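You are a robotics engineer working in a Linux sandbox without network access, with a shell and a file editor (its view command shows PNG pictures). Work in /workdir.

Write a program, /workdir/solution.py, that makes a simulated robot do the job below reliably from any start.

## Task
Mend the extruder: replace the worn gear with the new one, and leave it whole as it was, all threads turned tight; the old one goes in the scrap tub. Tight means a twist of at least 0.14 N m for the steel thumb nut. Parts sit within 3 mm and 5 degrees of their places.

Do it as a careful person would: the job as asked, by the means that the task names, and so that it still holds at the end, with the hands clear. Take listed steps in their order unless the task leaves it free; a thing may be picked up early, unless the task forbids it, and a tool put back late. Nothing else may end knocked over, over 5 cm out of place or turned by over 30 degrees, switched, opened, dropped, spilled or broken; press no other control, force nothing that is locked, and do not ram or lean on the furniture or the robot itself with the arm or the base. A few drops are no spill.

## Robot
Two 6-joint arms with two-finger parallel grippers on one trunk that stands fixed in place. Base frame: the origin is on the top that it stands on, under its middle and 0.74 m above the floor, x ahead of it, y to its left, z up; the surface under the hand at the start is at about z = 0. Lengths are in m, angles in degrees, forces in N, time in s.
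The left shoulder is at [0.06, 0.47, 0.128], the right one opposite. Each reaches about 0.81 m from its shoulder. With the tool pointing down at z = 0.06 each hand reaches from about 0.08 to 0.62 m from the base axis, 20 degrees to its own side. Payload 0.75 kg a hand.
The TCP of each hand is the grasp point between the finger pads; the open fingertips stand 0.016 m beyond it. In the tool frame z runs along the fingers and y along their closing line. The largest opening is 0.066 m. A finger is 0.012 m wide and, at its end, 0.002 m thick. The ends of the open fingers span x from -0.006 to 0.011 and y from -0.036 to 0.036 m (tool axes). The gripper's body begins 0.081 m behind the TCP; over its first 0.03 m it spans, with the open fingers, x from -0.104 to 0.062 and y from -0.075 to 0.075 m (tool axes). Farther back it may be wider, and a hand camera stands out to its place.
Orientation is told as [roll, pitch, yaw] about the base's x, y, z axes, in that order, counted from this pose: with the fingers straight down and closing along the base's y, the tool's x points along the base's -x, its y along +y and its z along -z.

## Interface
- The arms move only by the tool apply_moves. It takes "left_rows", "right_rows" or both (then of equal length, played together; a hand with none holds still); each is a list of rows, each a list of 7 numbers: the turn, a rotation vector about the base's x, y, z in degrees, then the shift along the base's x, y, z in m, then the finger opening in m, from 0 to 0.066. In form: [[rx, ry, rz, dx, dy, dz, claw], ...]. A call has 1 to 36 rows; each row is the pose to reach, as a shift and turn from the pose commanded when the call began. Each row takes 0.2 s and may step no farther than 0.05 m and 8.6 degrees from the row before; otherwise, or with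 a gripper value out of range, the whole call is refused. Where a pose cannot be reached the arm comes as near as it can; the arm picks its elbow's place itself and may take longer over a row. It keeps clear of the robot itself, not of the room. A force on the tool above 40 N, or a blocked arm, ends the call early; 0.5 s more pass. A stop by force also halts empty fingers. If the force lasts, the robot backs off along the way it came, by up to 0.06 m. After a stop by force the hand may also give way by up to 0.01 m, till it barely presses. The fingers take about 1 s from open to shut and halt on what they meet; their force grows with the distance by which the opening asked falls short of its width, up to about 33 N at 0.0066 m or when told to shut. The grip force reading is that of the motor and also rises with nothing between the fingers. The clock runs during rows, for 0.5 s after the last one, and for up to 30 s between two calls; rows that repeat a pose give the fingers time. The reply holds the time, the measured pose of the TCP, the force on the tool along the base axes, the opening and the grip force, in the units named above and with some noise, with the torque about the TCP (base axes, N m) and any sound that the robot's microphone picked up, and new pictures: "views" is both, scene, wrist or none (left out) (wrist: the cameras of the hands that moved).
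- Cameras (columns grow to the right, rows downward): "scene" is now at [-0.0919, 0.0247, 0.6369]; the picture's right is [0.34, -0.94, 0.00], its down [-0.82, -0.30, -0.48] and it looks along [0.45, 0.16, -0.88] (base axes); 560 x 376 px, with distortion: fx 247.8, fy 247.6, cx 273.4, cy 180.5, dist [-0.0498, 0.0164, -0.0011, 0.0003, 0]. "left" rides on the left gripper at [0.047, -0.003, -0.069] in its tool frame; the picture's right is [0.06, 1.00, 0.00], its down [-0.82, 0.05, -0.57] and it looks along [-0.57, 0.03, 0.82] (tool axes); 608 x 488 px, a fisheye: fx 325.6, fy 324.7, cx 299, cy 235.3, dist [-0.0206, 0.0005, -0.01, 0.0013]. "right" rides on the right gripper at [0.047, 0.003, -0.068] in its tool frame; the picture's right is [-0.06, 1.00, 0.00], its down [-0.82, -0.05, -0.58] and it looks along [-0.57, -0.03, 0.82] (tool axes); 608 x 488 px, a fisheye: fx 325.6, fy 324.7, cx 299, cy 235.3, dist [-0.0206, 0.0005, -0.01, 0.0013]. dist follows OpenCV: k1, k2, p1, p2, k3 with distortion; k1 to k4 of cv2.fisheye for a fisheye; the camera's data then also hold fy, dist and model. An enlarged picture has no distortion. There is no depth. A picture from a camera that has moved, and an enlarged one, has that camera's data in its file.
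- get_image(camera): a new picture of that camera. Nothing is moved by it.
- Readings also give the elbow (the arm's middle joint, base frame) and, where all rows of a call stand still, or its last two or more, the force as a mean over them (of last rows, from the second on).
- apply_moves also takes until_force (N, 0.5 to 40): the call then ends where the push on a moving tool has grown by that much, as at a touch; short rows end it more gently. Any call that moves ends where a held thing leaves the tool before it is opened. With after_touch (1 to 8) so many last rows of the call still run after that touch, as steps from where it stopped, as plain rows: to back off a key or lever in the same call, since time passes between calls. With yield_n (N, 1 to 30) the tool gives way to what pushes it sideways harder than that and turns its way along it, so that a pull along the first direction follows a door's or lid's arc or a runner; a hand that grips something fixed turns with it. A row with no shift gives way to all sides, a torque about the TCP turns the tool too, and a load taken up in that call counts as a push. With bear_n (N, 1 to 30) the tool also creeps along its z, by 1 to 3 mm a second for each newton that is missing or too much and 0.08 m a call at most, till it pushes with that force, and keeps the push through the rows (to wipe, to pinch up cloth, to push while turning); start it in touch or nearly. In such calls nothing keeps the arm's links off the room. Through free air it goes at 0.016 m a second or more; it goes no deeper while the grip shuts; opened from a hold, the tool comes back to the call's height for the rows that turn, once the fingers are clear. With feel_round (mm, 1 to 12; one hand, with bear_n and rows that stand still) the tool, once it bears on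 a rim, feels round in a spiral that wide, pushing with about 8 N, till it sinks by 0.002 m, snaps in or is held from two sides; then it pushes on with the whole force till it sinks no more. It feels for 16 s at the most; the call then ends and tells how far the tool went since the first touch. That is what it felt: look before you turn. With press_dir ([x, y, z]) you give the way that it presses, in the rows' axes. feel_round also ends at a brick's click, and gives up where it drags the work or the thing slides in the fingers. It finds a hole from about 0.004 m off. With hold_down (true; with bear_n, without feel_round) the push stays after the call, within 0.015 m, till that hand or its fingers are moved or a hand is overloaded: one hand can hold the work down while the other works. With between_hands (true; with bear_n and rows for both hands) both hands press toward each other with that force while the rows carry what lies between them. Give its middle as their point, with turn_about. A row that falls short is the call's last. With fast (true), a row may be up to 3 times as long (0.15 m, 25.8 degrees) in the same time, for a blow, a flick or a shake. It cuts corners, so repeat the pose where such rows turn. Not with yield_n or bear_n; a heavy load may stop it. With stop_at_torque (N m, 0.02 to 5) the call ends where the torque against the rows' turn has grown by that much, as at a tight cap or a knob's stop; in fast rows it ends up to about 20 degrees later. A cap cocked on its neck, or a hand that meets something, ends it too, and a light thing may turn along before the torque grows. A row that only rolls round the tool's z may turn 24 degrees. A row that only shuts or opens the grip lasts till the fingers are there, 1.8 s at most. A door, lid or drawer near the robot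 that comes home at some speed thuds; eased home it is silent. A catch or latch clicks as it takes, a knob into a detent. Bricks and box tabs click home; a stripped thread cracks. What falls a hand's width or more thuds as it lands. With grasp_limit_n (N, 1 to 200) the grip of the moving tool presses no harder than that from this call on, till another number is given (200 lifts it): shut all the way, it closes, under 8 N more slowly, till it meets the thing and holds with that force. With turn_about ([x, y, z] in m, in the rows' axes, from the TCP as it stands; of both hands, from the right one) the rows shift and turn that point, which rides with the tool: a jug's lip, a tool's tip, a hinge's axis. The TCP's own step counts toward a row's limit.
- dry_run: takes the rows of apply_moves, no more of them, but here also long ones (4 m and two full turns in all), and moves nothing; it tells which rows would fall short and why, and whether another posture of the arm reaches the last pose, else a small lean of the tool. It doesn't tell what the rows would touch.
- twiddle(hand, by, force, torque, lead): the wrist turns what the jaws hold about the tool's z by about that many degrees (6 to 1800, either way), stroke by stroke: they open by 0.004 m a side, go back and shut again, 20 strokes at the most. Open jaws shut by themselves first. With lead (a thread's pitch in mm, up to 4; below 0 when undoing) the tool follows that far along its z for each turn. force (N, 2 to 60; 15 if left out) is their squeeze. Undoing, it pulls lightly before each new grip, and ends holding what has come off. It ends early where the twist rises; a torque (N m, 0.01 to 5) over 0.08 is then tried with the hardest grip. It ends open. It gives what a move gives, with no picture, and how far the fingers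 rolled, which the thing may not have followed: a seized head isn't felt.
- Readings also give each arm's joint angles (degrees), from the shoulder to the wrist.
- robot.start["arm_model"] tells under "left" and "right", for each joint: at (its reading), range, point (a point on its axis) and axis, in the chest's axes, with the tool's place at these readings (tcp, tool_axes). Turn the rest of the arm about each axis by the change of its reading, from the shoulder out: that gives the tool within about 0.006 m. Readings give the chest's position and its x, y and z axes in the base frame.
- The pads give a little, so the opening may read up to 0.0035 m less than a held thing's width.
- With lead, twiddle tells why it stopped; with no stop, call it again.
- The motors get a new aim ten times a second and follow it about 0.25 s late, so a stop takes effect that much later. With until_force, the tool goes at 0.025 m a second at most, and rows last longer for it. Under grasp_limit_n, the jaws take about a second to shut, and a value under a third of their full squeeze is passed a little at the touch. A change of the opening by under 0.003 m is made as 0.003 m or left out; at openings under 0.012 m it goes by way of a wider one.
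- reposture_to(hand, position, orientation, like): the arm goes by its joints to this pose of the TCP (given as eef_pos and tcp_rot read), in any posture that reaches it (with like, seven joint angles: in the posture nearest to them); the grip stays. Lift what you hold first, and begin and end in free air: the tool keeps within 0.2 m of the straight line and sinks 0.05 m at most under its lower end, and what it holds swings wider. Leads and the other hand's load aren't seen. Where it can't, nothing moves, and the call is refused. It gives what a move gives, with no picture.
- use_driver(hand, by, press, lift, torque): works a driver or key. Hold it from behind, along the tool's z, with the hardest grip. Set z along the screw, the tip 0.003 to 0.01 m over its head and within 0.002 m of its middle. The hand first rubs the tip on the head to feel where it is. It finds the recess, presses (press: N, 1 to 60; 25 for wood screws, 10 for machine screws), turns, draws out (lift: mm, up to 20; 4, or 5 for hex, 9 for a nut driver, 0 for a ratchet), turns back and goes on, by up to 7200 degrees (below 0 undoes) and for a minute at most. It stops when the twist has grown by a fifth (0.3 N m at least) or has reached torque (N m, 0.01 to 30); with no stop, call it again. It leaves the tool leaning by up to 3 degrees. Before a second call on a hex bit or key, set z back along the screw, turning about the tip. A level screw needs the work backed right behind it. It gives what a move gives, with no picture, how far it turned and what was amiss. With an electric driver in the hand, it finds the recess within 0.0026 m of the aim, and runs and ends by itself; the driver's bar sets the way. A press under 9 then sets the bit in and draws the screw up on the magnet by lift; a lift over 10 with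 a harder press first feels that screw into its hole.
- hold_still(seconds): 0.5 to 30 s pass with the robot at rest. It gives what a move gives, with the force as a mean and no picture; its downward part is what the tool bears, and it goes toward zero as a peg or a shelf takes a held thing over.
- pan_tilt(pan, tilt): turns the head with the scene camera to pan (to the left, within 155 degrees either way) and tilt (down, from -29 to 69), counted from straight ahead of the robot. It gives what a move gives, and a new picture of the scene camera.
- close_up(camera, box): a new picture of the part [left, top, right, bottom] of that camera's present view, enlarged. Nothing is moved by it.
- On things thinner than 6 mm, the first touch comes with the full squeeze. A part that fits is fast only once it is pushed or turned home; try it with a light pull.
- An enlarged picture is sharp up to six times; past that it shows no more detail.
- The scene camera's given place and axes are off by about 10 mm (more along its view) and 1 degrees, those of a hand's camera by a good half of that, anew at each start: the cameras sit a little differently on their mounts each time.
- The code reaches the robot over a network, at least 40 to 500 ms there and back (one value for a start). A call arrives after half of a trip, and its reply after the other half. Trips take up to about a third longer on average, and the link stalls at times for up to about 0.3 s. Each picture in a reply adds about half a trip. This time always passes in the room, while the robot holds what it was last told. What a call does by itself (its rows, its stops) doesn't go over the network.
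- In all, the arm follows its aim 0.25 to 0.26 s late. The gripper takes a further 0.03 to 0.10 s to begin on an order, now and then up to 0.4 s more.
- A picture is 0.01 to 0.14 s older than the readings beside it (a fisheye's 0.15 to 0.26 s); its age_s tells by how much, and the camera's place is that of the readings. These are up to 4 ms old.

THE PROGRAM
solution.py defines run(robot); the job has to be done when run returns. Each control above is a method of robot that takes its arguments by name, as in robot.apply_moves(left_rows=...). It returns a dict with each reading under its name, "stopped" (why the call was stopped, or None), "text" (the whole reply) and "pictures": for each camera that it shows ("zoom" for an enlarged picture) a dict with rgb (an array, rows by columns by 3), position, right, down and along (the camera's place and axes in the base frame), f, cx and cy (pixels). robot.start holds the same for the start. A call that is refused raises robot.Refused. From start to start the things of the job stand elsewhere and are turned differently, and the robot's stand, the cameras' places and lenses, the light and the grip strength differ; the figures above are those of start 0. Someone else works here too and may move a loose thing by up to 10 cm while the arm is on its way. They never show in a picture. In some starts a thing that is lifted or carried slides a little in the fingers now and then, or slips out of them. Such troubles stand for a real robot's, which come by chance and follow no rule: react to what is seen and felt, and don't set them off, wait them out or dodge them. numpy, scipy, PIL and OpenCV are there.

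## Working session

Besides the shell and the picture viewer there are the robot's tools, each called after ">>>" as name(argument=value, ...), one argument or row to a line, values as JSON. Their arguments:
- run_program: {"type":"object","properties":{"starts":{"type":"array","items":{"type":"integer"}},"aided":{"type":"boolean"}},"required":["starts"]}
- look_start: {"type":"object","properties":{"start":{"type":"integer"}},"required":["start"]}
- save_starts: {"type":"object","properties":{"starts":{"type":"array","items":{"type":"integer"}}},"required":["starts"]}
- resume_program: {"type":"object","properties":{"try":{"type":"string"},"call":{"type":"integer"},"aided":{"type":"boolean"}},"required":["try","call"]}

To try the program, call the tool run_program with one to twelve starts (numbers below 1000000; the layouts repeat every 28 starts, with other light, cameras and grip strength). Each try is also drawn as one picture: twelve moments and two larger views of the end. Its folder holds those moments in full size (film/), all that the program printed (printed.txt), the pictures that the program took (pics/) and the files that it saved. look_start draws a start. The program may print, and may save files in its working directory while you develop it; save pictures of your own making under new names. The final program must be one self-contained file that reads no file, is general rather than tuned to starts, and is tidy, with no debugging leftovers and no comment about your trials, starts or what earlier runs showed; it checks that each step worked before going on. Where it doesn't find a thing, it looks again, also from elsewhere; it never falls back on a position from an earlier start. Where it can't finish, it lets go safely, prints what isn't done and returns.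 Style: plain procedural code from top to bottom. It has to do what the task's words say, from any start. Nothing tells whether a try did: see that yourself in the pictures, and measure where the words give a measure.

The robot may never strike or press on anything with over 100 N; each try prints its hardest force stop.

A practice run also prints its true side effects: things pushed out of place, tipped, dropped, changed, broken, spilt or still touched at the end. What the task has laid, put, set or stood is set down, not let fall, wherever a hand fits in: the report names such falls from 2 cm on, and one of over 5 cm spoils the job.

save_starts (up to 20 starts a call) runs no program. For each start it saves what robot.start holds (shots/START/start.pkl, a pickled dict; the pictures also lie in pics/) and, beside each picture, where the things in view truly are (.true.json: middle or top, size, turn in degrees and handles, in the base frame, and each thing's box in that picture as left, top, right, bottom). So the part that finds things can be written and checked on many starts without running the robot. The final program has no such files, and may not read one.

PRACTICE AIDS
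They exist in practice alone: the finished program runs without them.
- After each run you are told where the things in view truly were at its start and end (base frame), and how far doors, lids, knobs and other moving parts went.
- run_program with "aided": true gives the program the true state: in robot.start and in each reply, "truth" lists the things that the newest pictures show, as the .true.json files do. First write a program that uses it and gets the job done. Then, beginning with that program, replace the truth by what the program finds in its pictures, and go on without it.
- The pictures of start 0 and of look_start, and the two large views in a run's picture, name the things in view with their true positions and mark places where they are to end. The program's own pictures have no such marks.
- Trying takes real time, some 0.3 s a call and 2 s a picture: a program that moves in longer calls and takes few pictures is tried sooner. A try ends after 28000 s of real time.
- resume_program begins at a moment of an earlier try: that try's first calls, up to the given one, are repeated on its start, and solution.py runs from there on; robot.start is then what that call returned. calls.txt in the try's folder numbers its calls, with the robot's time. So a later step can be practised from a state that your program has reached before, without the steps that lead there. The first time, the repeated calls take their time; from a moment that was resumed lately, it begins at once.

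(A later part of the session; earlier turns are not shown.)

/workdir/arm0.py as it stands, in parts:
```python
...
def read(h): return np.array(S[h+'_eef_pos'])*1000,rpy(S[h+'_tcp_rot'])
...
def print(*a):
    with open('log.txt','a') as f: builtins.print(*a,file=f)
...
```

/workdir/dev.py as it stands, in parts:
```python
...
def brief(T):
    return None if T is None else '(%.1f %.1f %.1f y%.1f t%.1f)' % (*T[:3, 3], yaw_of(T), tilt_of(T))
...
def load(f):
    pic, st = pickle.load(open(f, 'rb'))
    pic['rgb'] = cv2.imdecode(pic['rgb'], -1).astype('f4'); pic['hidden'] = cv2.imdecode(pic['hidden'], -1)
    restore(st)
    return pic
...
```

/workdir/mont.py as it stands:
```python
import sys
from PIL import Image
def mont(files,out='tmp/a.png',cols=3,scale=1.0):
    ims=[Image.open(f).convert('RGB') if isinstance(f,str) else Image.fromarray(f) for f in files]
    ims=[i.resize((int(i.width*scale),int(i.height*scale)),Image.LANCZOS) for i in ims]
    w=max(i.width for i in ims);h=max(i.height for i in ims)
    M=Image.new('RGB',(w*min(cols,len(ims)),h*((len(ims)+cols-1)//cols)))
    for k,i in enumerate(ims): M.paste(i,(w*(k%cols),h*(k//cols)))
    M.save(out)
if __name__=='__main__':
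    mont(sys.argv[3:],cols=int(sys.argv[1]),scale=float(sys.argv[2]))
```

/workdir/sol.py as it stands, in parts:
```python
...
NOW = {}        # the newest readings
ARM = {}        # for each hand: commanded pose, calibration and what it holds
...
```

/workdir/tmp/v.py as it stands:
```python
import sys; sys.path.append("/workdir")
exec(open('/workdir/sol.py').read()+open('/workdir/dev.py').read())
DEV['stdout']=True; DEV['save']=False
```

>>> resume_program(
  try="060_start237",
  call=36,
  aided=true,
)

```text
start 237: the program ran to its end; ended at 323 s after 180 calls; force stops 0; side effects: none; picture: runs/061_start237/film.png
truly, at the start (base frame, m): new gear middle [0.186, -0.373, 0.014], turned 22.0 degrees; gear bridge middle [0.095, -0.12, 0.09], turned -90.0 degrees; steel thumb nut middle [0.095, -0.066, 0.101], turned -90.0 degrees; steel thumb nut middle [0.095, -0.174, 0.101], turned -90.0 degrees; worn gear middle [0.095, -0.128, 0.062], turned -90.0 degrees; scrap tub top [0.095, 0.15, 0.004], turned -90.0 degrees; leaflet middle [0.243, -0.105, 0.142], turned -88.0 degrees; gear holder middle [0.105, -0.31, 0.009], turned -90.0 degrees
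truly, at the end (base frame, m): new gear middle [0.009, -0.231, 0.024], turned 29.0 degrees; gear bridge middle [0.095, -0.12, 0.09], turned -90.0 degrees; steel thumb nut middle [0.095, -0.066, 0.101], turned -90.0 degrees; steel thumb nut middle [0.095, -0.174, 0.101], turned -90.0 degrees; worn gear middle [0.095, -0.128, 0.062], turned -90.0 degrees; scrap tub top [0.095, 0.15, 0.004], turned -90.0 degrees; leaflet middle [0.243, -0.105, 0.142], turned -88.0 degrees; scrap tub middle [0.095, 0.15, 0.015], turned -90.0 degrees; gear holder middle [0.105, -0.31, 0.009], turned -90.0 degrees
Gave up: the arm fell short.
```

```bash
cd /workdir; grep -v "  fit" runs/061_start237/log.txt | cut -c1-175 | head -60
```

```text
36 67 ==== STAGE set_right new gear real 71
38 67 tub (94.5 147.5 30.0 y-0.0 t0.0) T(95 150 4 y-90.0 tNone) (95 150 15 y-90.0 t0)
38 67 leaflet (246.3 -109.7 0.0 y1.7 t0.0) 211 T(243 -105 142 y-88.0 t0)
39 67 search seek_from_head new gear (-17.3 -226.0 0.0 y0.1 t0.2) T(-16 -225 14 y-37.0 t180)
40 67 choose right (-19.9 -216.1 20.7 y105.0 t45.0) roll -2 cost -5.8 8
43 79 look new gear (-12.1 -221.8 9.3 y-0.4 t1.0) T(-16 -225 14 y-37.0 t180)
44 85   approach [ 0.58  0.42 -0.12 -1.61  0.7  -2.28]
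45 85 look new gear (-12.0 -221.9 8.9 y0.1 t1.5) T(-16 -225 14 y-37.0 t180)
46 89   approach [ 0.26  0.02 -0.16 -1.42 -0.25 -1.7 ]
47 92   approach [ 0.05  0.07  0.1  -0.32  0.35 -1.2 ]
48 94   lower [ -14.2 -212.2   37.8] [-0.7  0.5 -0.4] [0.1, -1.2, 4.2]
49 94   lower [ -14.1 -212.    32.8] [-0.8  0.3 -0.4] [0.0, 2.0, 4.2]
50 96   lower [ -14.2 -212.1   29.9] [-0.7  0.4  0.3] [0.2, 0.8, 4.4]
51 97 gripped new gear 46.4 [-0.2 -0.2 -0.1  0.6 -0.2 -0.2] 27.6
53 99 choose right (-5.8 -210.0 32.9 y120.0 t55.0) roll 38 cost -39.1 8
56 112   lower [ -10.  -203.2   59.5] [0.1 0.5 0.4] [-0.5, 0.6, 5.4]
57 113   lower [  -9.5 -202.8   54.9] [-0.3  0.1  1. ] [-0.9, 1.4, 3.8]
58 114   lower [ -10.4 -202.8   51.1] [0.5 0.1 0.8] [-1.7, 1.3, 4.7]
59 116   lower [  -9.9 -203.2   47.2] [-0.   0.5  0.7] [-1.8, 1.0, 4.6]
60 117   lower [  -9.8 -203.7   43.3] [-0.1  1.   0.6] [-1.4, 1.3, 4.1]
61 118   lower [  -9.4 -202.9   39.5] [-0.4  0.2  0.4] [-0.8, 1.9, 3.6]
62 119   lower [  -9.4 -203.7   34.8] [-0.5  1.   1.1] [-1.5, 1.1, 4.2]
63 120   lower [  -9.3 -202.1   32.6] [-0.6 -0.5 -0.6] [0.3, -1.3, 8.4]
64 121   lower [  -9.9 -199.4   32.5] [-0.  -3.1 -4.4] [-2.7, -4.1, 17.7]
64 121 on edge (-9.9 -199.4 32.5 y120.0 t55.8) T(3 -215 24 y26.0 t92)
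65 123 drawn (-2.3 -209.9 32.1 y120.1 t55.6) T(10 -225 24 y29.0 t90)
73 136 tub (94.5 147.5 30.0 y-0.0 t0.0) T(95 150 4 y-90.0 tNone) (95 150 15 y-90.0 t0)
73 136 leaflet (246.3 -109.7 0.0 y1.7 t0.0) 211 T(243 -105 142 y-88.0 t0)
78 136 search seek_from_head new gear None T(9 -231 24 y29.0 t90)
83 146   TEXT ["right hand out of reach, approached as far as the arm can: row 7 (row 7: the arm would meet the robot's body; short by 0.011 m and 0.0 degrees)"]
83 150 TROUBLE set_right new gear RuntimeError('the arm fell short') T(9 -231 24 y29.0 t90)
92 160 tub (94.5 147.5 30.0 y-0.0 t0.0) T(95 150 4 y-90.0 tNone) (95 150 15 y-90.0 t0)
92 160 leaflet (246.3 -109.7 0.0 y1.7 t0.0) 211 T(243 -105 142 y-88.0 t0)
97 160 search seek_from_head new gear None T(9 -231 24 y29.0 t90)
102 171   TEXT ["right hand out of reach, approached as far as the arm can: row 7 (row 7: the arm would meet the robot's body; short by 0.01 m and 0.0 degrees)"]
102 175 TROUBLE set_right new gear RuntimeError('the arm fell short') T(9 -231 24 y29.0 t90)
111 185 tub (94.5 147.5 30.0 y-0.0 t0.0) T(95 150 4 y-90.0 tNone) (95 150 15 y-90.0 t0)
111 185 leaflet (246.3 -109.7 0.0 y1.7 t0.0) 211 T(243 -105 142 y-88.0 t0)
116 185 search seek_from_head new gear None T(9 -231 24 y29.0 t90)
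121 196   TEXT ["right hand out of reach, approached as far as the arm can: row 7 (row 7: the arm would meet the robot's body; short by 0.008 m and 0.0 degrees)"]
121 200 TROUBLE set_right new gear RuntimeError('the arm fell short') T(9 -231 24 y29.0 t90)
130 209 tub (94.5 147.5 30.0 y-0.0 t0.0) T(95 150 4 y-90.0 tNone) (95 150 15 y-90.0 t0)
130 209 leaflet (246.3 -109.7 0.0 y1.7 t0.0) 211 T(243 -105 142 y-88.0 t0)
135 209 search seek_from_head new gear None T(9 -231 24 y29.0 t90)
140 220   TEXT ["right hand out of reach, approached as far as the arm can: row 7 (row 7: the arm would meet the robot's body; short by 0.008 m and 0.0 degrees)"]
140 224 TROUBLE set_right new gear RuntimeError('the arm fell short') T(9 -231 24 y29.0 t90)
149 234 tub (94.5 147.5 30.0 y-0.0 t0.0) T(95 150 4 y-90.0 tNone) (95 150 15 y-90.0 t0)
149 234 leaflet (247.2 -110.5 0.0 y1.1 t0.0) 211 T(243 -105 142 y-88.0 t0)
154 234 search seek_from_head new gear None T(9 -231 24 y29.0 t90)
159 244   TEXT ["right hand out of reach, approached as far as the arm can: row 7 (row 7: the arm would meet the robot's body; short by 0.007 m and 0.0 degrees)"]
159 249 TROUBLE set_right new gear RuntimeError('the arm fell short') T(9 -231 24 y29.0 t90)
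168 258 tub (94.5 147.5 30.0 y-0.0 t0.0) T(95 150 4 y-90.0 tNone) (95 150 15 y-90.0 t0)
168 258 leaflet (246.3 -109.7 0.0 y1.7 t0.0) 211 T(243 -105 142 y-88.0 t0)
173 258 search seek_from_head new gear None T(9 -231 24 y29.0 t90)
178 269   TEXT ["right hand out of reach, approached as far as the arm can: row 7 (row 7: the arm would meet the robot's body; short by 0.004 m and 0.0 degrees)"]
178 273 TROUBLE set_right new gear RuntimeError('the arm fell short') T(9 -231 24 y29.0 t90)
187 283 tub (94.5 147.5 30.0 y-0.0 t0.0) T(95 150 4 y-90.0 tNone) (95 150 15 y-90.0 t0)
187 283 leaflet (247.2 -110.5 0.0 y1.1 t0.0) 211 T(243 -105 142 y-88.0 t0)
192 283 search seek_from_head new gear None T(9 -231 24 y29.0 t90)
197 293   TEXT ["right hand out of reach, approached as far as the arm can: row 7 (row 7: the arm would meet the robot's body; short by 0.004 m and 0.0 degrees)"]
```

```bash
cd /workdir && awk '$1>=76-36 && $1<=90-36' runs/061_start237/calls.txt | tr '\n' ';'; awk '$1>=76 && $1<=90' runs/061_start237/calls.txt | tr '\n' ';'; ls runs/061_start237 | grep "^k00[78]"; python3 - <<'E'
import sys; sys.path.append('/workdir')
exec(open('/workdir/tmp/v.py').read())
import glob
for f in sorted(glob.glob('/workdir/runs/061_start237/k00[789]*_right.pkl')):
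    load(f); print(f[-16:],brief(ARM['right']['aim']),NOW['right_joint angles'],ARM['right']['error'].round(1))
from mont import mont
mont([load('/workdir/runs/061_start237/k00%s.pkl'%f)['rgb'].astype('u1') for f in ('43_right','45_right','72_scene')],out='/workdir/tmp/a.png',cols=3,scale=.8)
E
```

```text
40 70.3 s dry_run;41 77.6 s apply_moves;42 78.8 s apply_moves;43 79.0 s close_up;44 85.4 s apply_moves;45 85.6 s close_up;46 89.3 s apply_moves;47 92.4 s apply_moves;48 93.5 s apply_moves;49 94.5 s apply_moves;50 95.6 s apply_moves;51 97.2 s apply_moves;52 99.1 s apply_moves;53 101.5 s dry_run;54 104.1 s apply_moves;76 139.2 s close_up;77 139.9 s close_up;78 140.6 s close_up;79 141.4 s dry_run;80 146.5 s apply_moves;81 146.6 s close_up;82 148.1 s dry_run;83 150.2 s apply_moves;84 151.1 s apply_moves;85 151.9 s apply_moves;86 152.1 s dry_run;87 153.8 s apply_moves;88 154.7 s reposture_to;89 159.2 s apply_moves;90 160.0 s reposture_to;k0072_scene.pkl
k0073_map.jpg
k0073_scene.pkl
k0074_scene.pkl
k0075_scene.pkl
k0076_scene.pkl
k0077_scene.pkl
k0078_scene.pkl
k0081_right.pkl
/k0081_right.pkl (102.7 -48.1 173.6 y91.4 t4.0) [85.0, 15.7, 0.0, 80.7, -1.4, 88.1, -6.5] [  1.3  -3.7  -1.4 -12.7  10.6   1.4]
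```

View /workdir/tmp/a.png

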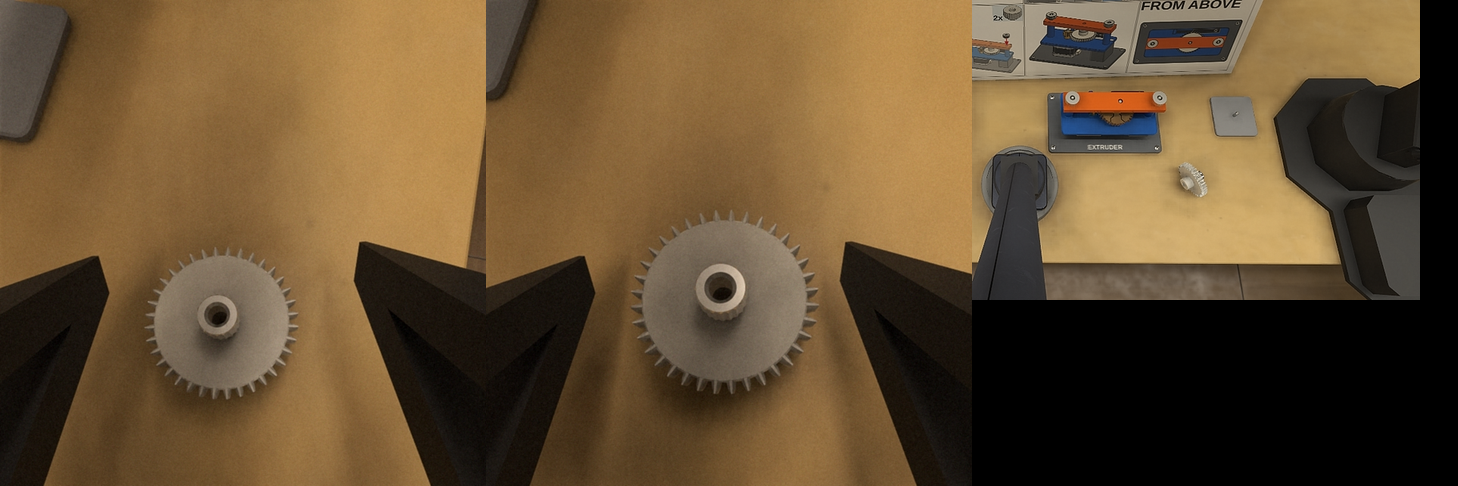

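```bash
cd /workdir && wc -l sol.py && sed -n 1,420p sol.py
```

```text
1487 sol.py
"""Mend the extruder: strip the stack, scrap the worn gear, build it up again and tighten the nuts.

Lengths are in mm and angles in degrees. A pose is a 4 x 4 matrix, in the base frame unless said
otherwise. A step is a rotation vector and a shift, six numbers in the base's axes.
"""
import re

import cv2
import numpy as np
from numpy.linalg import inv, norm
from scipy.spatial.transform import Rotation


# ---------------------------------------------------------------------------- poses and shapes

def pose(turn=(0, 0, 0), shift=(0, 0, 0)):
    T = np.eye(4)
    T[:3, :3] = Rotation.from_rotvec(np.radians(turn)).as_matrix()
    T[:3, 3] = shift
    return T


def at(x, y, z, yaw=0.):
    return pose((0, 0, yaw), (x, y, z))


def turn_of(T):
    return np.degrees(Rotation.from_matrix(T[:3, :3]).as_rotvec())


def yaw_of(T):
    return np.degrees(np.arctan2(-T[0, 1], T[1, 1]))


def tilt_of(T):
    return np.degrees(np.arccos(min(abs(T[2, 2]), 1.)))


def wrap(angle):
    return (angle + 180) % 360 - 180


def carry(T, points):
    return np.asarray(points) @ T[:3, :3].T + T[:3, 3]


def nudge(T, step):
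    return pose(turn_of(pose(step[:3]) @ T), T[:3, 3] + step[3:])


def gap(A, B):
    """The step that takes pose A to pose B."""
    return np.r_[turn_of(B @ inv(A)), B[:3, 3] - A[:3, 3]]


def raised(T, height):
    return at(0, 0, height) @ T


def apart(A, B):
    return norm(A[:2, 3] - B[:2, 3])


def ring(r, z, y=0.):
    a = np.radians(np.arange(0, 360, 7.5))
    return np.column_stack([r * np.cos(a), y + r * np.sin(a), np.full(len(a), z)])


def rod(r, low, high, y=0.):
    return np.vstack([ring(r, low, y), ring(r, high, y)])


def slab(half_x, half_y, low, high, corner=0., chamfer=0.):
    layers = []
    for inset, z in ((chamfer, low), (0, low + chamfer), (0, high - chamfer), (chamfer, high)):
        arc = ring(corner - inset, z)[:13:2] + [half_x - corner, half_y - corner, 0]
        layers += [arc * [sx, sy, 1] for sx in (-1, 1) for sy in (-1, 1)]
    return np.vstack(layers)


def lattice(xs, ys, zs):
    return np.array([[x, y, z] for x in xs for y in ys for z in zs], float)


# ---------------------------------------------------------------------------- what things look like
# A model lists convex bodies from front to back: (kind of edge or None, corners, hides those behind).
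# A part's origin is the middle of its underside, the extruder's is on the bench under the bridge.

STUD_Y, STUD_TIP, SHAFT_Y, SHAFT_TIP = 54., 107., -7.7, 93.2
NUT_DOWN, NUT_LOOSE, PITCH = 95., 100., .8
TIGHT = .14     # N m

GEAR = {'model': [('dark', ring(2.7, 27.5), False), ('any', rod(7.95, 18, 27.5), True),
                  ('any', ring(21, 17.8), True)],
        'rings': [(2.7, 27.5), (7.9, 27.5), (21, 17.8)],
        'half': (23.5, 23.5, 14), 'width': 16, 'grip': 23.7}
# Upside down, a gear shows its drive wheel in place of its hub, and is held across its teeth.
OVERTURNED_GEAR = {**GEAR, 'width': 47, 'grip': 14.,
                   'model': [('dark', ring(2.8, 27.2), False), ('any', rod(5.95, 18, 27.7), True),
                             ('any', ring(21, 17.8), True)]}
BEARING = {'model': [('light', ring(4.44, 8), False), ('dark', ring(6.31, 8), False)],
           'rings': [(4.44, 8), (6.31, 8)], 'half': (8, 8, 4), 'width': 16, 'grip': 6.5}
NUT = {'model': [('any', ring(3.3, 12.1), False), ('any', ring(8.67, 12.1), True)],
       'rings': [(3.3, 12.1), (8.67, 12.1)], 'half': (9, 9, 6), 'width': 18, 'grip': 7.5}
BRIDGE = {'model': [('dark', ring(2.93, 10, y), False) for y in (-STUD_Y, SHAFT_Y, STUD_Y)]
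          + [('orange', slab(12, 64, 0, 10), True)],
          'half': (12, 64, 5), 'width': 24, 'grip': 7.}
PARTS = {'right nut': NUT, 'left nut': NUT, 'bridge': BRIDGE, 'bearing': BEARING,
         'worn gear': GEAR, 'new gear': GEAR}
# For each part: its y on the extruder, the height at which it rests there, and the tip of its pin.
SEAT = {'right nut': (-STUD_Y, NUT_LOOSE, STUD_TIP), 'left nut': (STUD_Y, NUT_LOOSE, STUD_TIP),
        'bridge': (0., 85., STUD_TIP), 'bearing': (SHAFT_Y, 76., SHAFT_TIP),
        'worn gear': (SHAFT_Y, 48., SHAFT_TIP), 'new gear': (SHAFT_Y, 48., SHAFT_TIP)}

# The robot. Points of a finger are in the tool frame, with y counted from its inner face.
SHOULDER = {'right': np.array([60., -470., 128.]), 'left': np.array([60., 470., 128.])}
SHOULDER_RADIUS = 115.      # a part that is nearer than this to the arm's base cannot be lifted straight up
FINGER_TIP = np.array([[8.39, 0, 16], [-1.38, -.16, 15.68], [8.39, 1.57, 16], [-16.45, 4.08, -25],
                       [12.42, 11.17, -5]])
FINGER = [np.array([[8.39, 0, 16], [-1.38, -.16, 15.68], [8.39, 1.57, 16], [-25, 6.5, -48],
                    [16.3, 20.3, -25], [15, 4, -25]]),
          np.array([[-25, 6.5, -48], [20, 6, -25], [22, 20, -22], [22, 70, -22], [-25, 70, -48]])]
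GRIPPER = np.vstack([lattice((-17, 13), (-27, 27), (-10,)), lattice((-25, 18), (-55, -35, 35, 55), (-45,)),
                     lattice((-20, 30), range(-75, 76, 25), (-81, -105)),
                     lattice((62,), (-20, 20), (-60, -100)),
                     lattice((-55, -80, -104), (-28, 0, 28), (-90,)), lattice((-118,), (-28, 0, 28), (-120,)),
                     ring(50, -200)[::6]])
PAD = np.array([2.5, 0., 12.])      # where the fingers hold a thing
WRIST, ARM_LENGTH = 200., 598.      # from the TCP back to the wrist, and from there to the shoulder at most
TRAVEL = 175.                       # commanded height at which a carried part clears the extruder
WALL = 330.                         # the gripper stays short of this x
HAND_VIEW = (140, 40, 460, 340)
BENCH = (-130., 290., -440., 440.)  # x and y limits of the area that is searched
HANDY = np.array([5., -225.])       # the middle of the right hand's best working area
LEANS = (0, 6, -6, 12, -12, 17, -17, 22, -22, 30, -30, 40, -40)

NOW = {}        # the newest readings
ARM = {}        # for each hand: commanded pose, calibration and what it holds
ROOM = {}       # extruder, tub, leaflet, free bench and the scene camera's calibration
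PLACE = {}      # where each part was last seen
SHAPE = {}      # what each part looks like, the way it lies
MOUNTED = set()
TWISTS = {}     # for each nut, the twist of each tightening stroke


def extruder_model():
    """The extruder with the parts that are on it."""
    model = []
    for nut in ('right nut', 'left nut'):
        y = SEAT[nut][0]
        if nut in MOUNTED:
            model.append((None, rod(9, NUT_DOWN, NUT_LOOSE + 12, y), True))
        else:
            model.append(('any', np.vstack([ring(1.5, STUD_TIP, y), rod(2.53, 96, 105.5, y)]), True))
    if 'bridge' in MOUNTED:
        model.append(('orange', slab(12, 64, 85, 95), True))
    else:
        model.append(('any', ring(1.7, SHAFT_TIP, SHAFT_Y), False))
    if MOUNTED & {'worn gear', 'new gear'}:
        model += [(None, rod(24, 58, 66, SHAFT_Y), True), (None, rod(8, 66, 84, SHAFT_Y), True)]
    return model + [('blue', rod(6.4, 48, 85, y), True) for y in (-STUD_Y, STUD_Y)] + [
        (None, slab(5, 40, 48, 57) + [25, -14, 0], True),
        ('blue', slab(30.08, 63.95, 42.3, 48.3, 5.5, .8), True),
        ('plate', slab(45.2, 80.3, 1.2, 5.2, 5.6, .8), True)]


def seat_of(part, z=None):
    y, rest, _ = SEAT[part]
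    return ROOM['extruder'] @ at(0, y, rest if z is None else z)


# ---------------------------------------------------------------------------- vision

def ramp(value, zero, one):
    return np.clip((value - zero) / (one - zero), 0, 1)


def likeness(kind, rgb):
    """How much these colours look like this kind of surface, from 0 to 1."""
    level = np.log(rgb + 8.)
    red, blue = level[..., 0] - level[..., 1], level[..., 2] - level[..., 1]
    if kind == 'blue':
        return ramp(blue - red, .35, .65)
    if kind == 'orange':
        return ramp(red, .42, .6) * ramp(-blue, .2, .45)
    if kind == 'red':
        return ramp(red, .6, .8) * ramp(-blue, .45, .25)
    return ramp(-blue, .17, .3) * ramp(red, .55, .45)


def edge_gate(kind, inside, outside):
    """How well the colours on the two sides suit this kind of edge."""
    if kind in ('blue', 'orange'):
        return likeness(kind, inside) * (1 - likeness(kind, outside))
    if kind == 'plate':
        return (1 - likeness('wood', inside)) * (1 - likeness('blue', inside)) * likeness('wood', outside)
    if kind == 'finger':
        return ramp(inside.max(-1), 110, 70) * ramp(outside.max(-1) - inside.max(-1), 10, 40)
    if kind == 'dark':
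        return ramp(outside.mean(-1) / (inside.mean(-1) + 5), 1.15, 1.6)
    if kind == 'light':
        return edge_gate('dark', outside, inside)
    return 1.


def project(pic, points):
    q = carry(inv(pic['eye']), points)
    return q[..., :2] / np.maximum(q[..., 2:], 1.) * pic['f'] + [pic['cx'], pic['cy']]


def sample(image, pixels):
    pixels = pixels.astype('f4')
    return cv2.remap(image, pixels[..., 0], pixels[..., 1], cv2.INTER_LINEAR)


def hide(mask, pixels):
    hull = cv2.convexHull(np.clip(pixels, -9000, 9000).round().astype(np.int32))
    cv2.fillConvexPoly(mask, hull, 1)
    cv2.polylines(mask, [hull], True, 1, 8)


def outlines(pic, model, T, spacing):
    """For each body: its kind of edge, and the visible points of its outline with their normals."""
    hidden = pic['hidden'].copy()
    found = []
    for kind, corners, hides in model:
        pixels = project(pic, carry(T, corners))
        if kind:
            first = cv2.convexHull(pixels.astype('f4'), returnPoints=False)[:, 0]
            second = np.roll(first, -1)
            side = pixels[second] - pixels[first]
            length = norm(side, axis=1) + 1e-9
            ends = np.r_[0, np.cumsum(length)]
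            count = int(np.clip(ends[-1] / spacing, 16, 600))
            along = (np.arange(count) + .5) * ends[-1] / count
            k = np.searchsorted(ends, along) - 1
            share = ((along - ends[k]) / length[k])[:, None]
            points = corners[first[k]] * (1 - share) + corners[second[k]] * share
            normals = side[k, ::-1] * [1, -1] / length[k, None]
            where = project(pic, carry(T, points))
            seen = (where > 8).all(1) & (where < np.array(hidden.shape[::-1]) - 9).all(1)
            seen[seen] = hidden[where[seen, 1].astype(int), where[seen, 0].astype(int)] == 0
            if seen.any():
                found.append((kind, points[seen], normals[seen], where[seen]))
        if hides:
            hide(hidden, pixels)
    return found


def find_edges(pic, kind, where, normals, reach):
    """The best edge of this kind within reach along each normal, and how far it is to be trusted."""
    line = where[:, None] + normals[:, None] * np.arange(-reach - 5, reach + 6)[:, None]
    across = (normals[:, ::-1] * [1.5, -1.5])[:, None]
    profile = sum(sample(pic['rgb'], line + k * across) for k in (-1, 0, 1)) / 3
    shifted = [profile[:, k:k + 2 * reach + 3] for k in range(9)]
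    slope = norm(shifted[3] - shifted[5], axis=2) * (np.minimum(shifted[2], shifted[6]).max(2) > 0)
    score = slope * edge_gate(kind, sum(shifted[:3]) / 3, sum(shifted[6:]) / 3)
    score = score[:, 1:-1] * (slope[:, 1:-1] >= np.maximum(slope[:, :-2], slope[:, 2:]))
    best = np.argmax(score * (1 - .5 * (np.arange(-reach, reach + 1) / (reach + 1)) ** 2), 1)
    rows = np.arange(len(where))
    before, peak, after = (slope[rows, best + k] for k in range(3))
    fine = np.clip(.5 * (before - after) / np.minimum(before - 2 * peak + after, -1e-6), -.5, .5)
    return where + normals * (best - reach + fine)[:, None], ramp(score[rows, best], 6, 25)


def fit(pic, model, T, slack, reaches=(10, 6, 3, 3), spacing=4):
    """Lay a model on the picture's edges, starting at pose T, which may be off by about slack
    (degrees, mm). Gives the pose, and the number and share of outline points that found their edge."""
    start, eye = T, pic['eye']
    stiffness = 1 / np.repeat(slack, 3) ** 2.
    for reach in reaches:
        bodies = [(points, normals) + find_edges(pic, kind, where, normals, reach)
                  for kind, points, normals, where in outlines(pic, model, T, spacing)]
        if not bodies:
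            return T, 0, 0.
        points, normals, edges, trust = (np.concatenate(column) for column in zip(*bodies))
        for k in range(6):
            world = carry(T, points)
            q = carry(inv(eye), world)
            miss = ((edges - project(pic, world)) * normals).sum(1)
            pull = np.column_stack([normals, -(normals * q[:, :2]).sum(1) / q[:, 2]]) @ eye[:3, :3].T
            pull *= pic['f'] / q[:, 2:]
            J = np.hstack([np.radians(np.cross(world - T[:3, 3], pull)), pull])
            scale = max(.6, reach * .6 * .7 ** k)
            weight = trust / (scale + miss ** 2 / scale) ** 2
            T = nudge(T, np.linalg.solve(J.T @ (J * weight[:, None]) + np.diag(stiffness),
                                         J.T @ (weight * miss) + stiffness * gap(T, start)))
    good = (trust > .3) & (abs(miss) < 1.3)
    return T, int(good.sum()), float(good.mean())


def best_shift(pic, model, T, shifts):
    """The pose, of T moved by these shifts, at which the outlines part the right colours best."""
    image = cv2.GaussianBlur(pic['rgb'], (0, 0), 1.5)
    total = np.zeros(len(shifts))
    for kind, points, normals, _ in outlines(pic, model, T, 12):
        if kind != 'any':
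            where = project(pic, carry(T, points)[None] + shifts[:, None])
            inside, outside = sample(image, where - 6 * normals), sample(image, where + 6 * normals)
            total += (edge_gate(kind, inside, outside) * (outside.max(-1) > 0)).sum(1)
    return at(*shifts[np.argmax(total)]) @ T


def plane(area, z, cell):
    """A grid of points at height z; its rows go along x and its columns along y."""
    x, y = np.meshgrid(np.arange(area[0], area[1], cell), np.arange(area[2], area[3], cell), indexing='ij')
    return np.dstack([x, y, np.full(x.shape, float(z))])


def top_view(pics, points):
    """The colours at these points, each from the first picture that shows it, and which are shown."""
    image, shown = np.zeros(points.shape, 'f4'), np.zeros(points.shape[:2], bool)
    for pic in pics:
        where = project(pic, points)
        colour = sample(pic['rgb'], where)
        new = ~shown & (sample(1 - pic['hidden'].astype('f4'), where) > .99) & (colour.max(2) > 0)
        image[new] = colour[new]
        shown |= new
    return image, shown


def patches(pics, kind, area, z, least):
    """Poses of the patches of this colour at height z that cover so many square mm, largest first.
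    A pose's y runs along the patch."""
    points = plane(area, z, 1.)
    mask = (likeness(kind, top_view(pics, points)[0]) > .5).astype('u1')
    mask = cv2.morphologyEx(mask, cv2.MORPH_CLOSE, np.ones((5, 5)))
    contours = cv2.findContours(mask, cv2.RETR_EXTERNAL, cv2.CHAIN_APPROX_NONE)[0]
    found = []
    for contour in sorted(contours, key=cv2.contourArea, reverse=True):
        if cv2.contourArea(contour) > least:
            corners = cv2.boxPoints(cv2.minAreaRect(contour))[:, ::-1] + points[0, 0, :2]
            side = max(corners[1] - corners[0], corners[2] - corners[1], key=norm)
            found.append(at(*corners.mean(0), z, np.degrees(np.arctan(-side[0] / (side[1] + 1e-9)))))
    return found


def ring_centres(pics, rings, area, z, cell, count):
    """Poses on a surface at height z where the pictures best show these rings (radius, height)."""
    total = 0.
    for radius, height in rings:
        image, shown = top_view(pics, plane(area, z + height, cell))
        level = cv2.GaussianBlur(np.log(image + 20), (0, 0), .8)
        dx, dy = np.gradient(level, axis=(0, 1))
        strength = (dx ** 2 + dy ** 2).sum(2) + .001
        field = ((dx + 1j * dy) ** 2).sum(2) / strength * cv2.erode(shown.astype('u1'), np.ones((7, 7)))
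        size = int(radius / cell) + 4
        x, y = np.mgrid[-size:size + 1, -size:size + 1]
        band = np.exp(-(np.hypot(x, y) - radius / cell) ** 2 / 2)
        kernel = band / band.sum() * np.exp(2j * np.arctan2(y, x))
        total = total + cv2.filter2D(field.real, -1, kernel.real) + cv2.filter2D(field.imag, -1, kernel.imag)
    peaks = np.argwhere((total == cv2.dilate(total, np.ones((15, 15)))) & (total > .1 * len(rings)))
    peaks = sorted(peaks, key=lambda p: -total[p[0], p[1]])[:count]
    return [at(area[0] + i * cell, area[2] + j * cell, z) for i, j in peaks]


def colour_suits(pic, part, T):
    """Tells the parts apart whose edges are alike, and a lying bridge's ends by its middle hole."""
    def colour(r, z, y=0.):
        return np.median(sample(pic['rgb'], project(pic, carry(T, ring(r, z, y)))[None])[0], axis=0)
    if PARTS[part] is GEAR:
        red, _, blue = colour(14, 18)
        return (blue > .6 * red) == (part == 'new gear')
    if SHAPE[part] is NUT:
        top = colour(5.4, 12).mean()
        return top > .6 * min(colour(3.9, 12).mean(), colour(7.3, 12).mean())
    if part == 'bridge' and T[2, 3] < 25:
        return colour(2, 10, SHAFT_Y)[0] < .75 * colour(5.5, 10, SHAFT_Y)[0]
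    return True


def postures(part, T, slack):
    """The shapes, poses and slacks that a guess stands for. A gear on the bench may have fallen
    there, and then lies either way up, level or propped on its teeth."""
    if PARTS[part] is not GEAR or T[2, 3] > 20 or any(arm['holds'] == part for arm in ARM.values()):
        return [(SHAPE[part], T, slack)]
    top = at(*carry(T, (0, 0, 28)))
    tilts = [((0, 0, 0), slack)] + [(turn, (6, 4)) for turn in ring(30, 0)[::4]]
    return [(shape, top @ pose(turn) @ at(0, 0, -28), give)
            for shape in (GEAR, OVERTURNED_GEAR) for turn, give in tilts]


def confirm(pic, part, guesses, slack):
    """The best fit of the part from these guesses, or None where none is convincing.
    It notes which way up the part lies."""
    best, most = None, 0.
    for shape, start, give in [posture for guess in guesses for posture in postures(part, guess, slack)]:
        T, count, share = fit(pic, shape['model'], start, give, (8, 5, 3, 3), 3)
        if share > .35: log('  fit', part, shape is OVERTURNED_GEAR, brief(T), count, round(share, 2), bool(colour_suits(pic, part, T)))  #D
        least = {'worn gear': .38, 'new gear': .5, 'bridge': .7}.get(part, .58)
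        if shape is OVERTURNED_GEAR or give is not slack:
            least = .55
        if count >= 25 and share > least and count * share > most and colour_suits(pic, part, T):
            best, most, SHAPE[part] = T, count * share, shape
    return best


def around(T, reach):
    return T[0, 3] - reach, T[0, 3] + reach, T[1, 3] - reach, T[1, 3] + reach


def guesses_for(pics, part, area, z, cell):
    """Where in the area the part might stand on a surface at height z, likeliest first."""
    if part == 'bridge':
        return [T @ at(0, 0, -10, yaw) for T in patches(pics, 'orange', area, z + 10, 1000)[:3]
                for yaw in (0, 180)]
    taken = [(ROOM['extruder'], 45, 80)] + [(T, *SHAPE[other]['half'][:2]) for other, T in PLACE.items()
                                            if other != part and other not in MOUNTED]
    return [T for T in ring_centres(pics, SHAPE[part]['rings'], area, z, cell, 12)
            if all(norm((inv(box) @ T)[:2, 3] / half, 4) > 1 for box, *half in taken)][:5]


def guesses_near(pic, part, T, z):
    """Guesses from a hand's picture, which may show the bridge only in part."""
    guesses = guesses_for([pic], part, around(T, 120), z, .5)
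    if part == 'bridge':
        shifts = lattice((-2, 0, 2), range(-40, 41, 2), (0,))
        return [best_shift(pic, BRIDGE['model'], guess, shifts @ guess[:3, :3].T) for guess in guesses]
    return guesses
```

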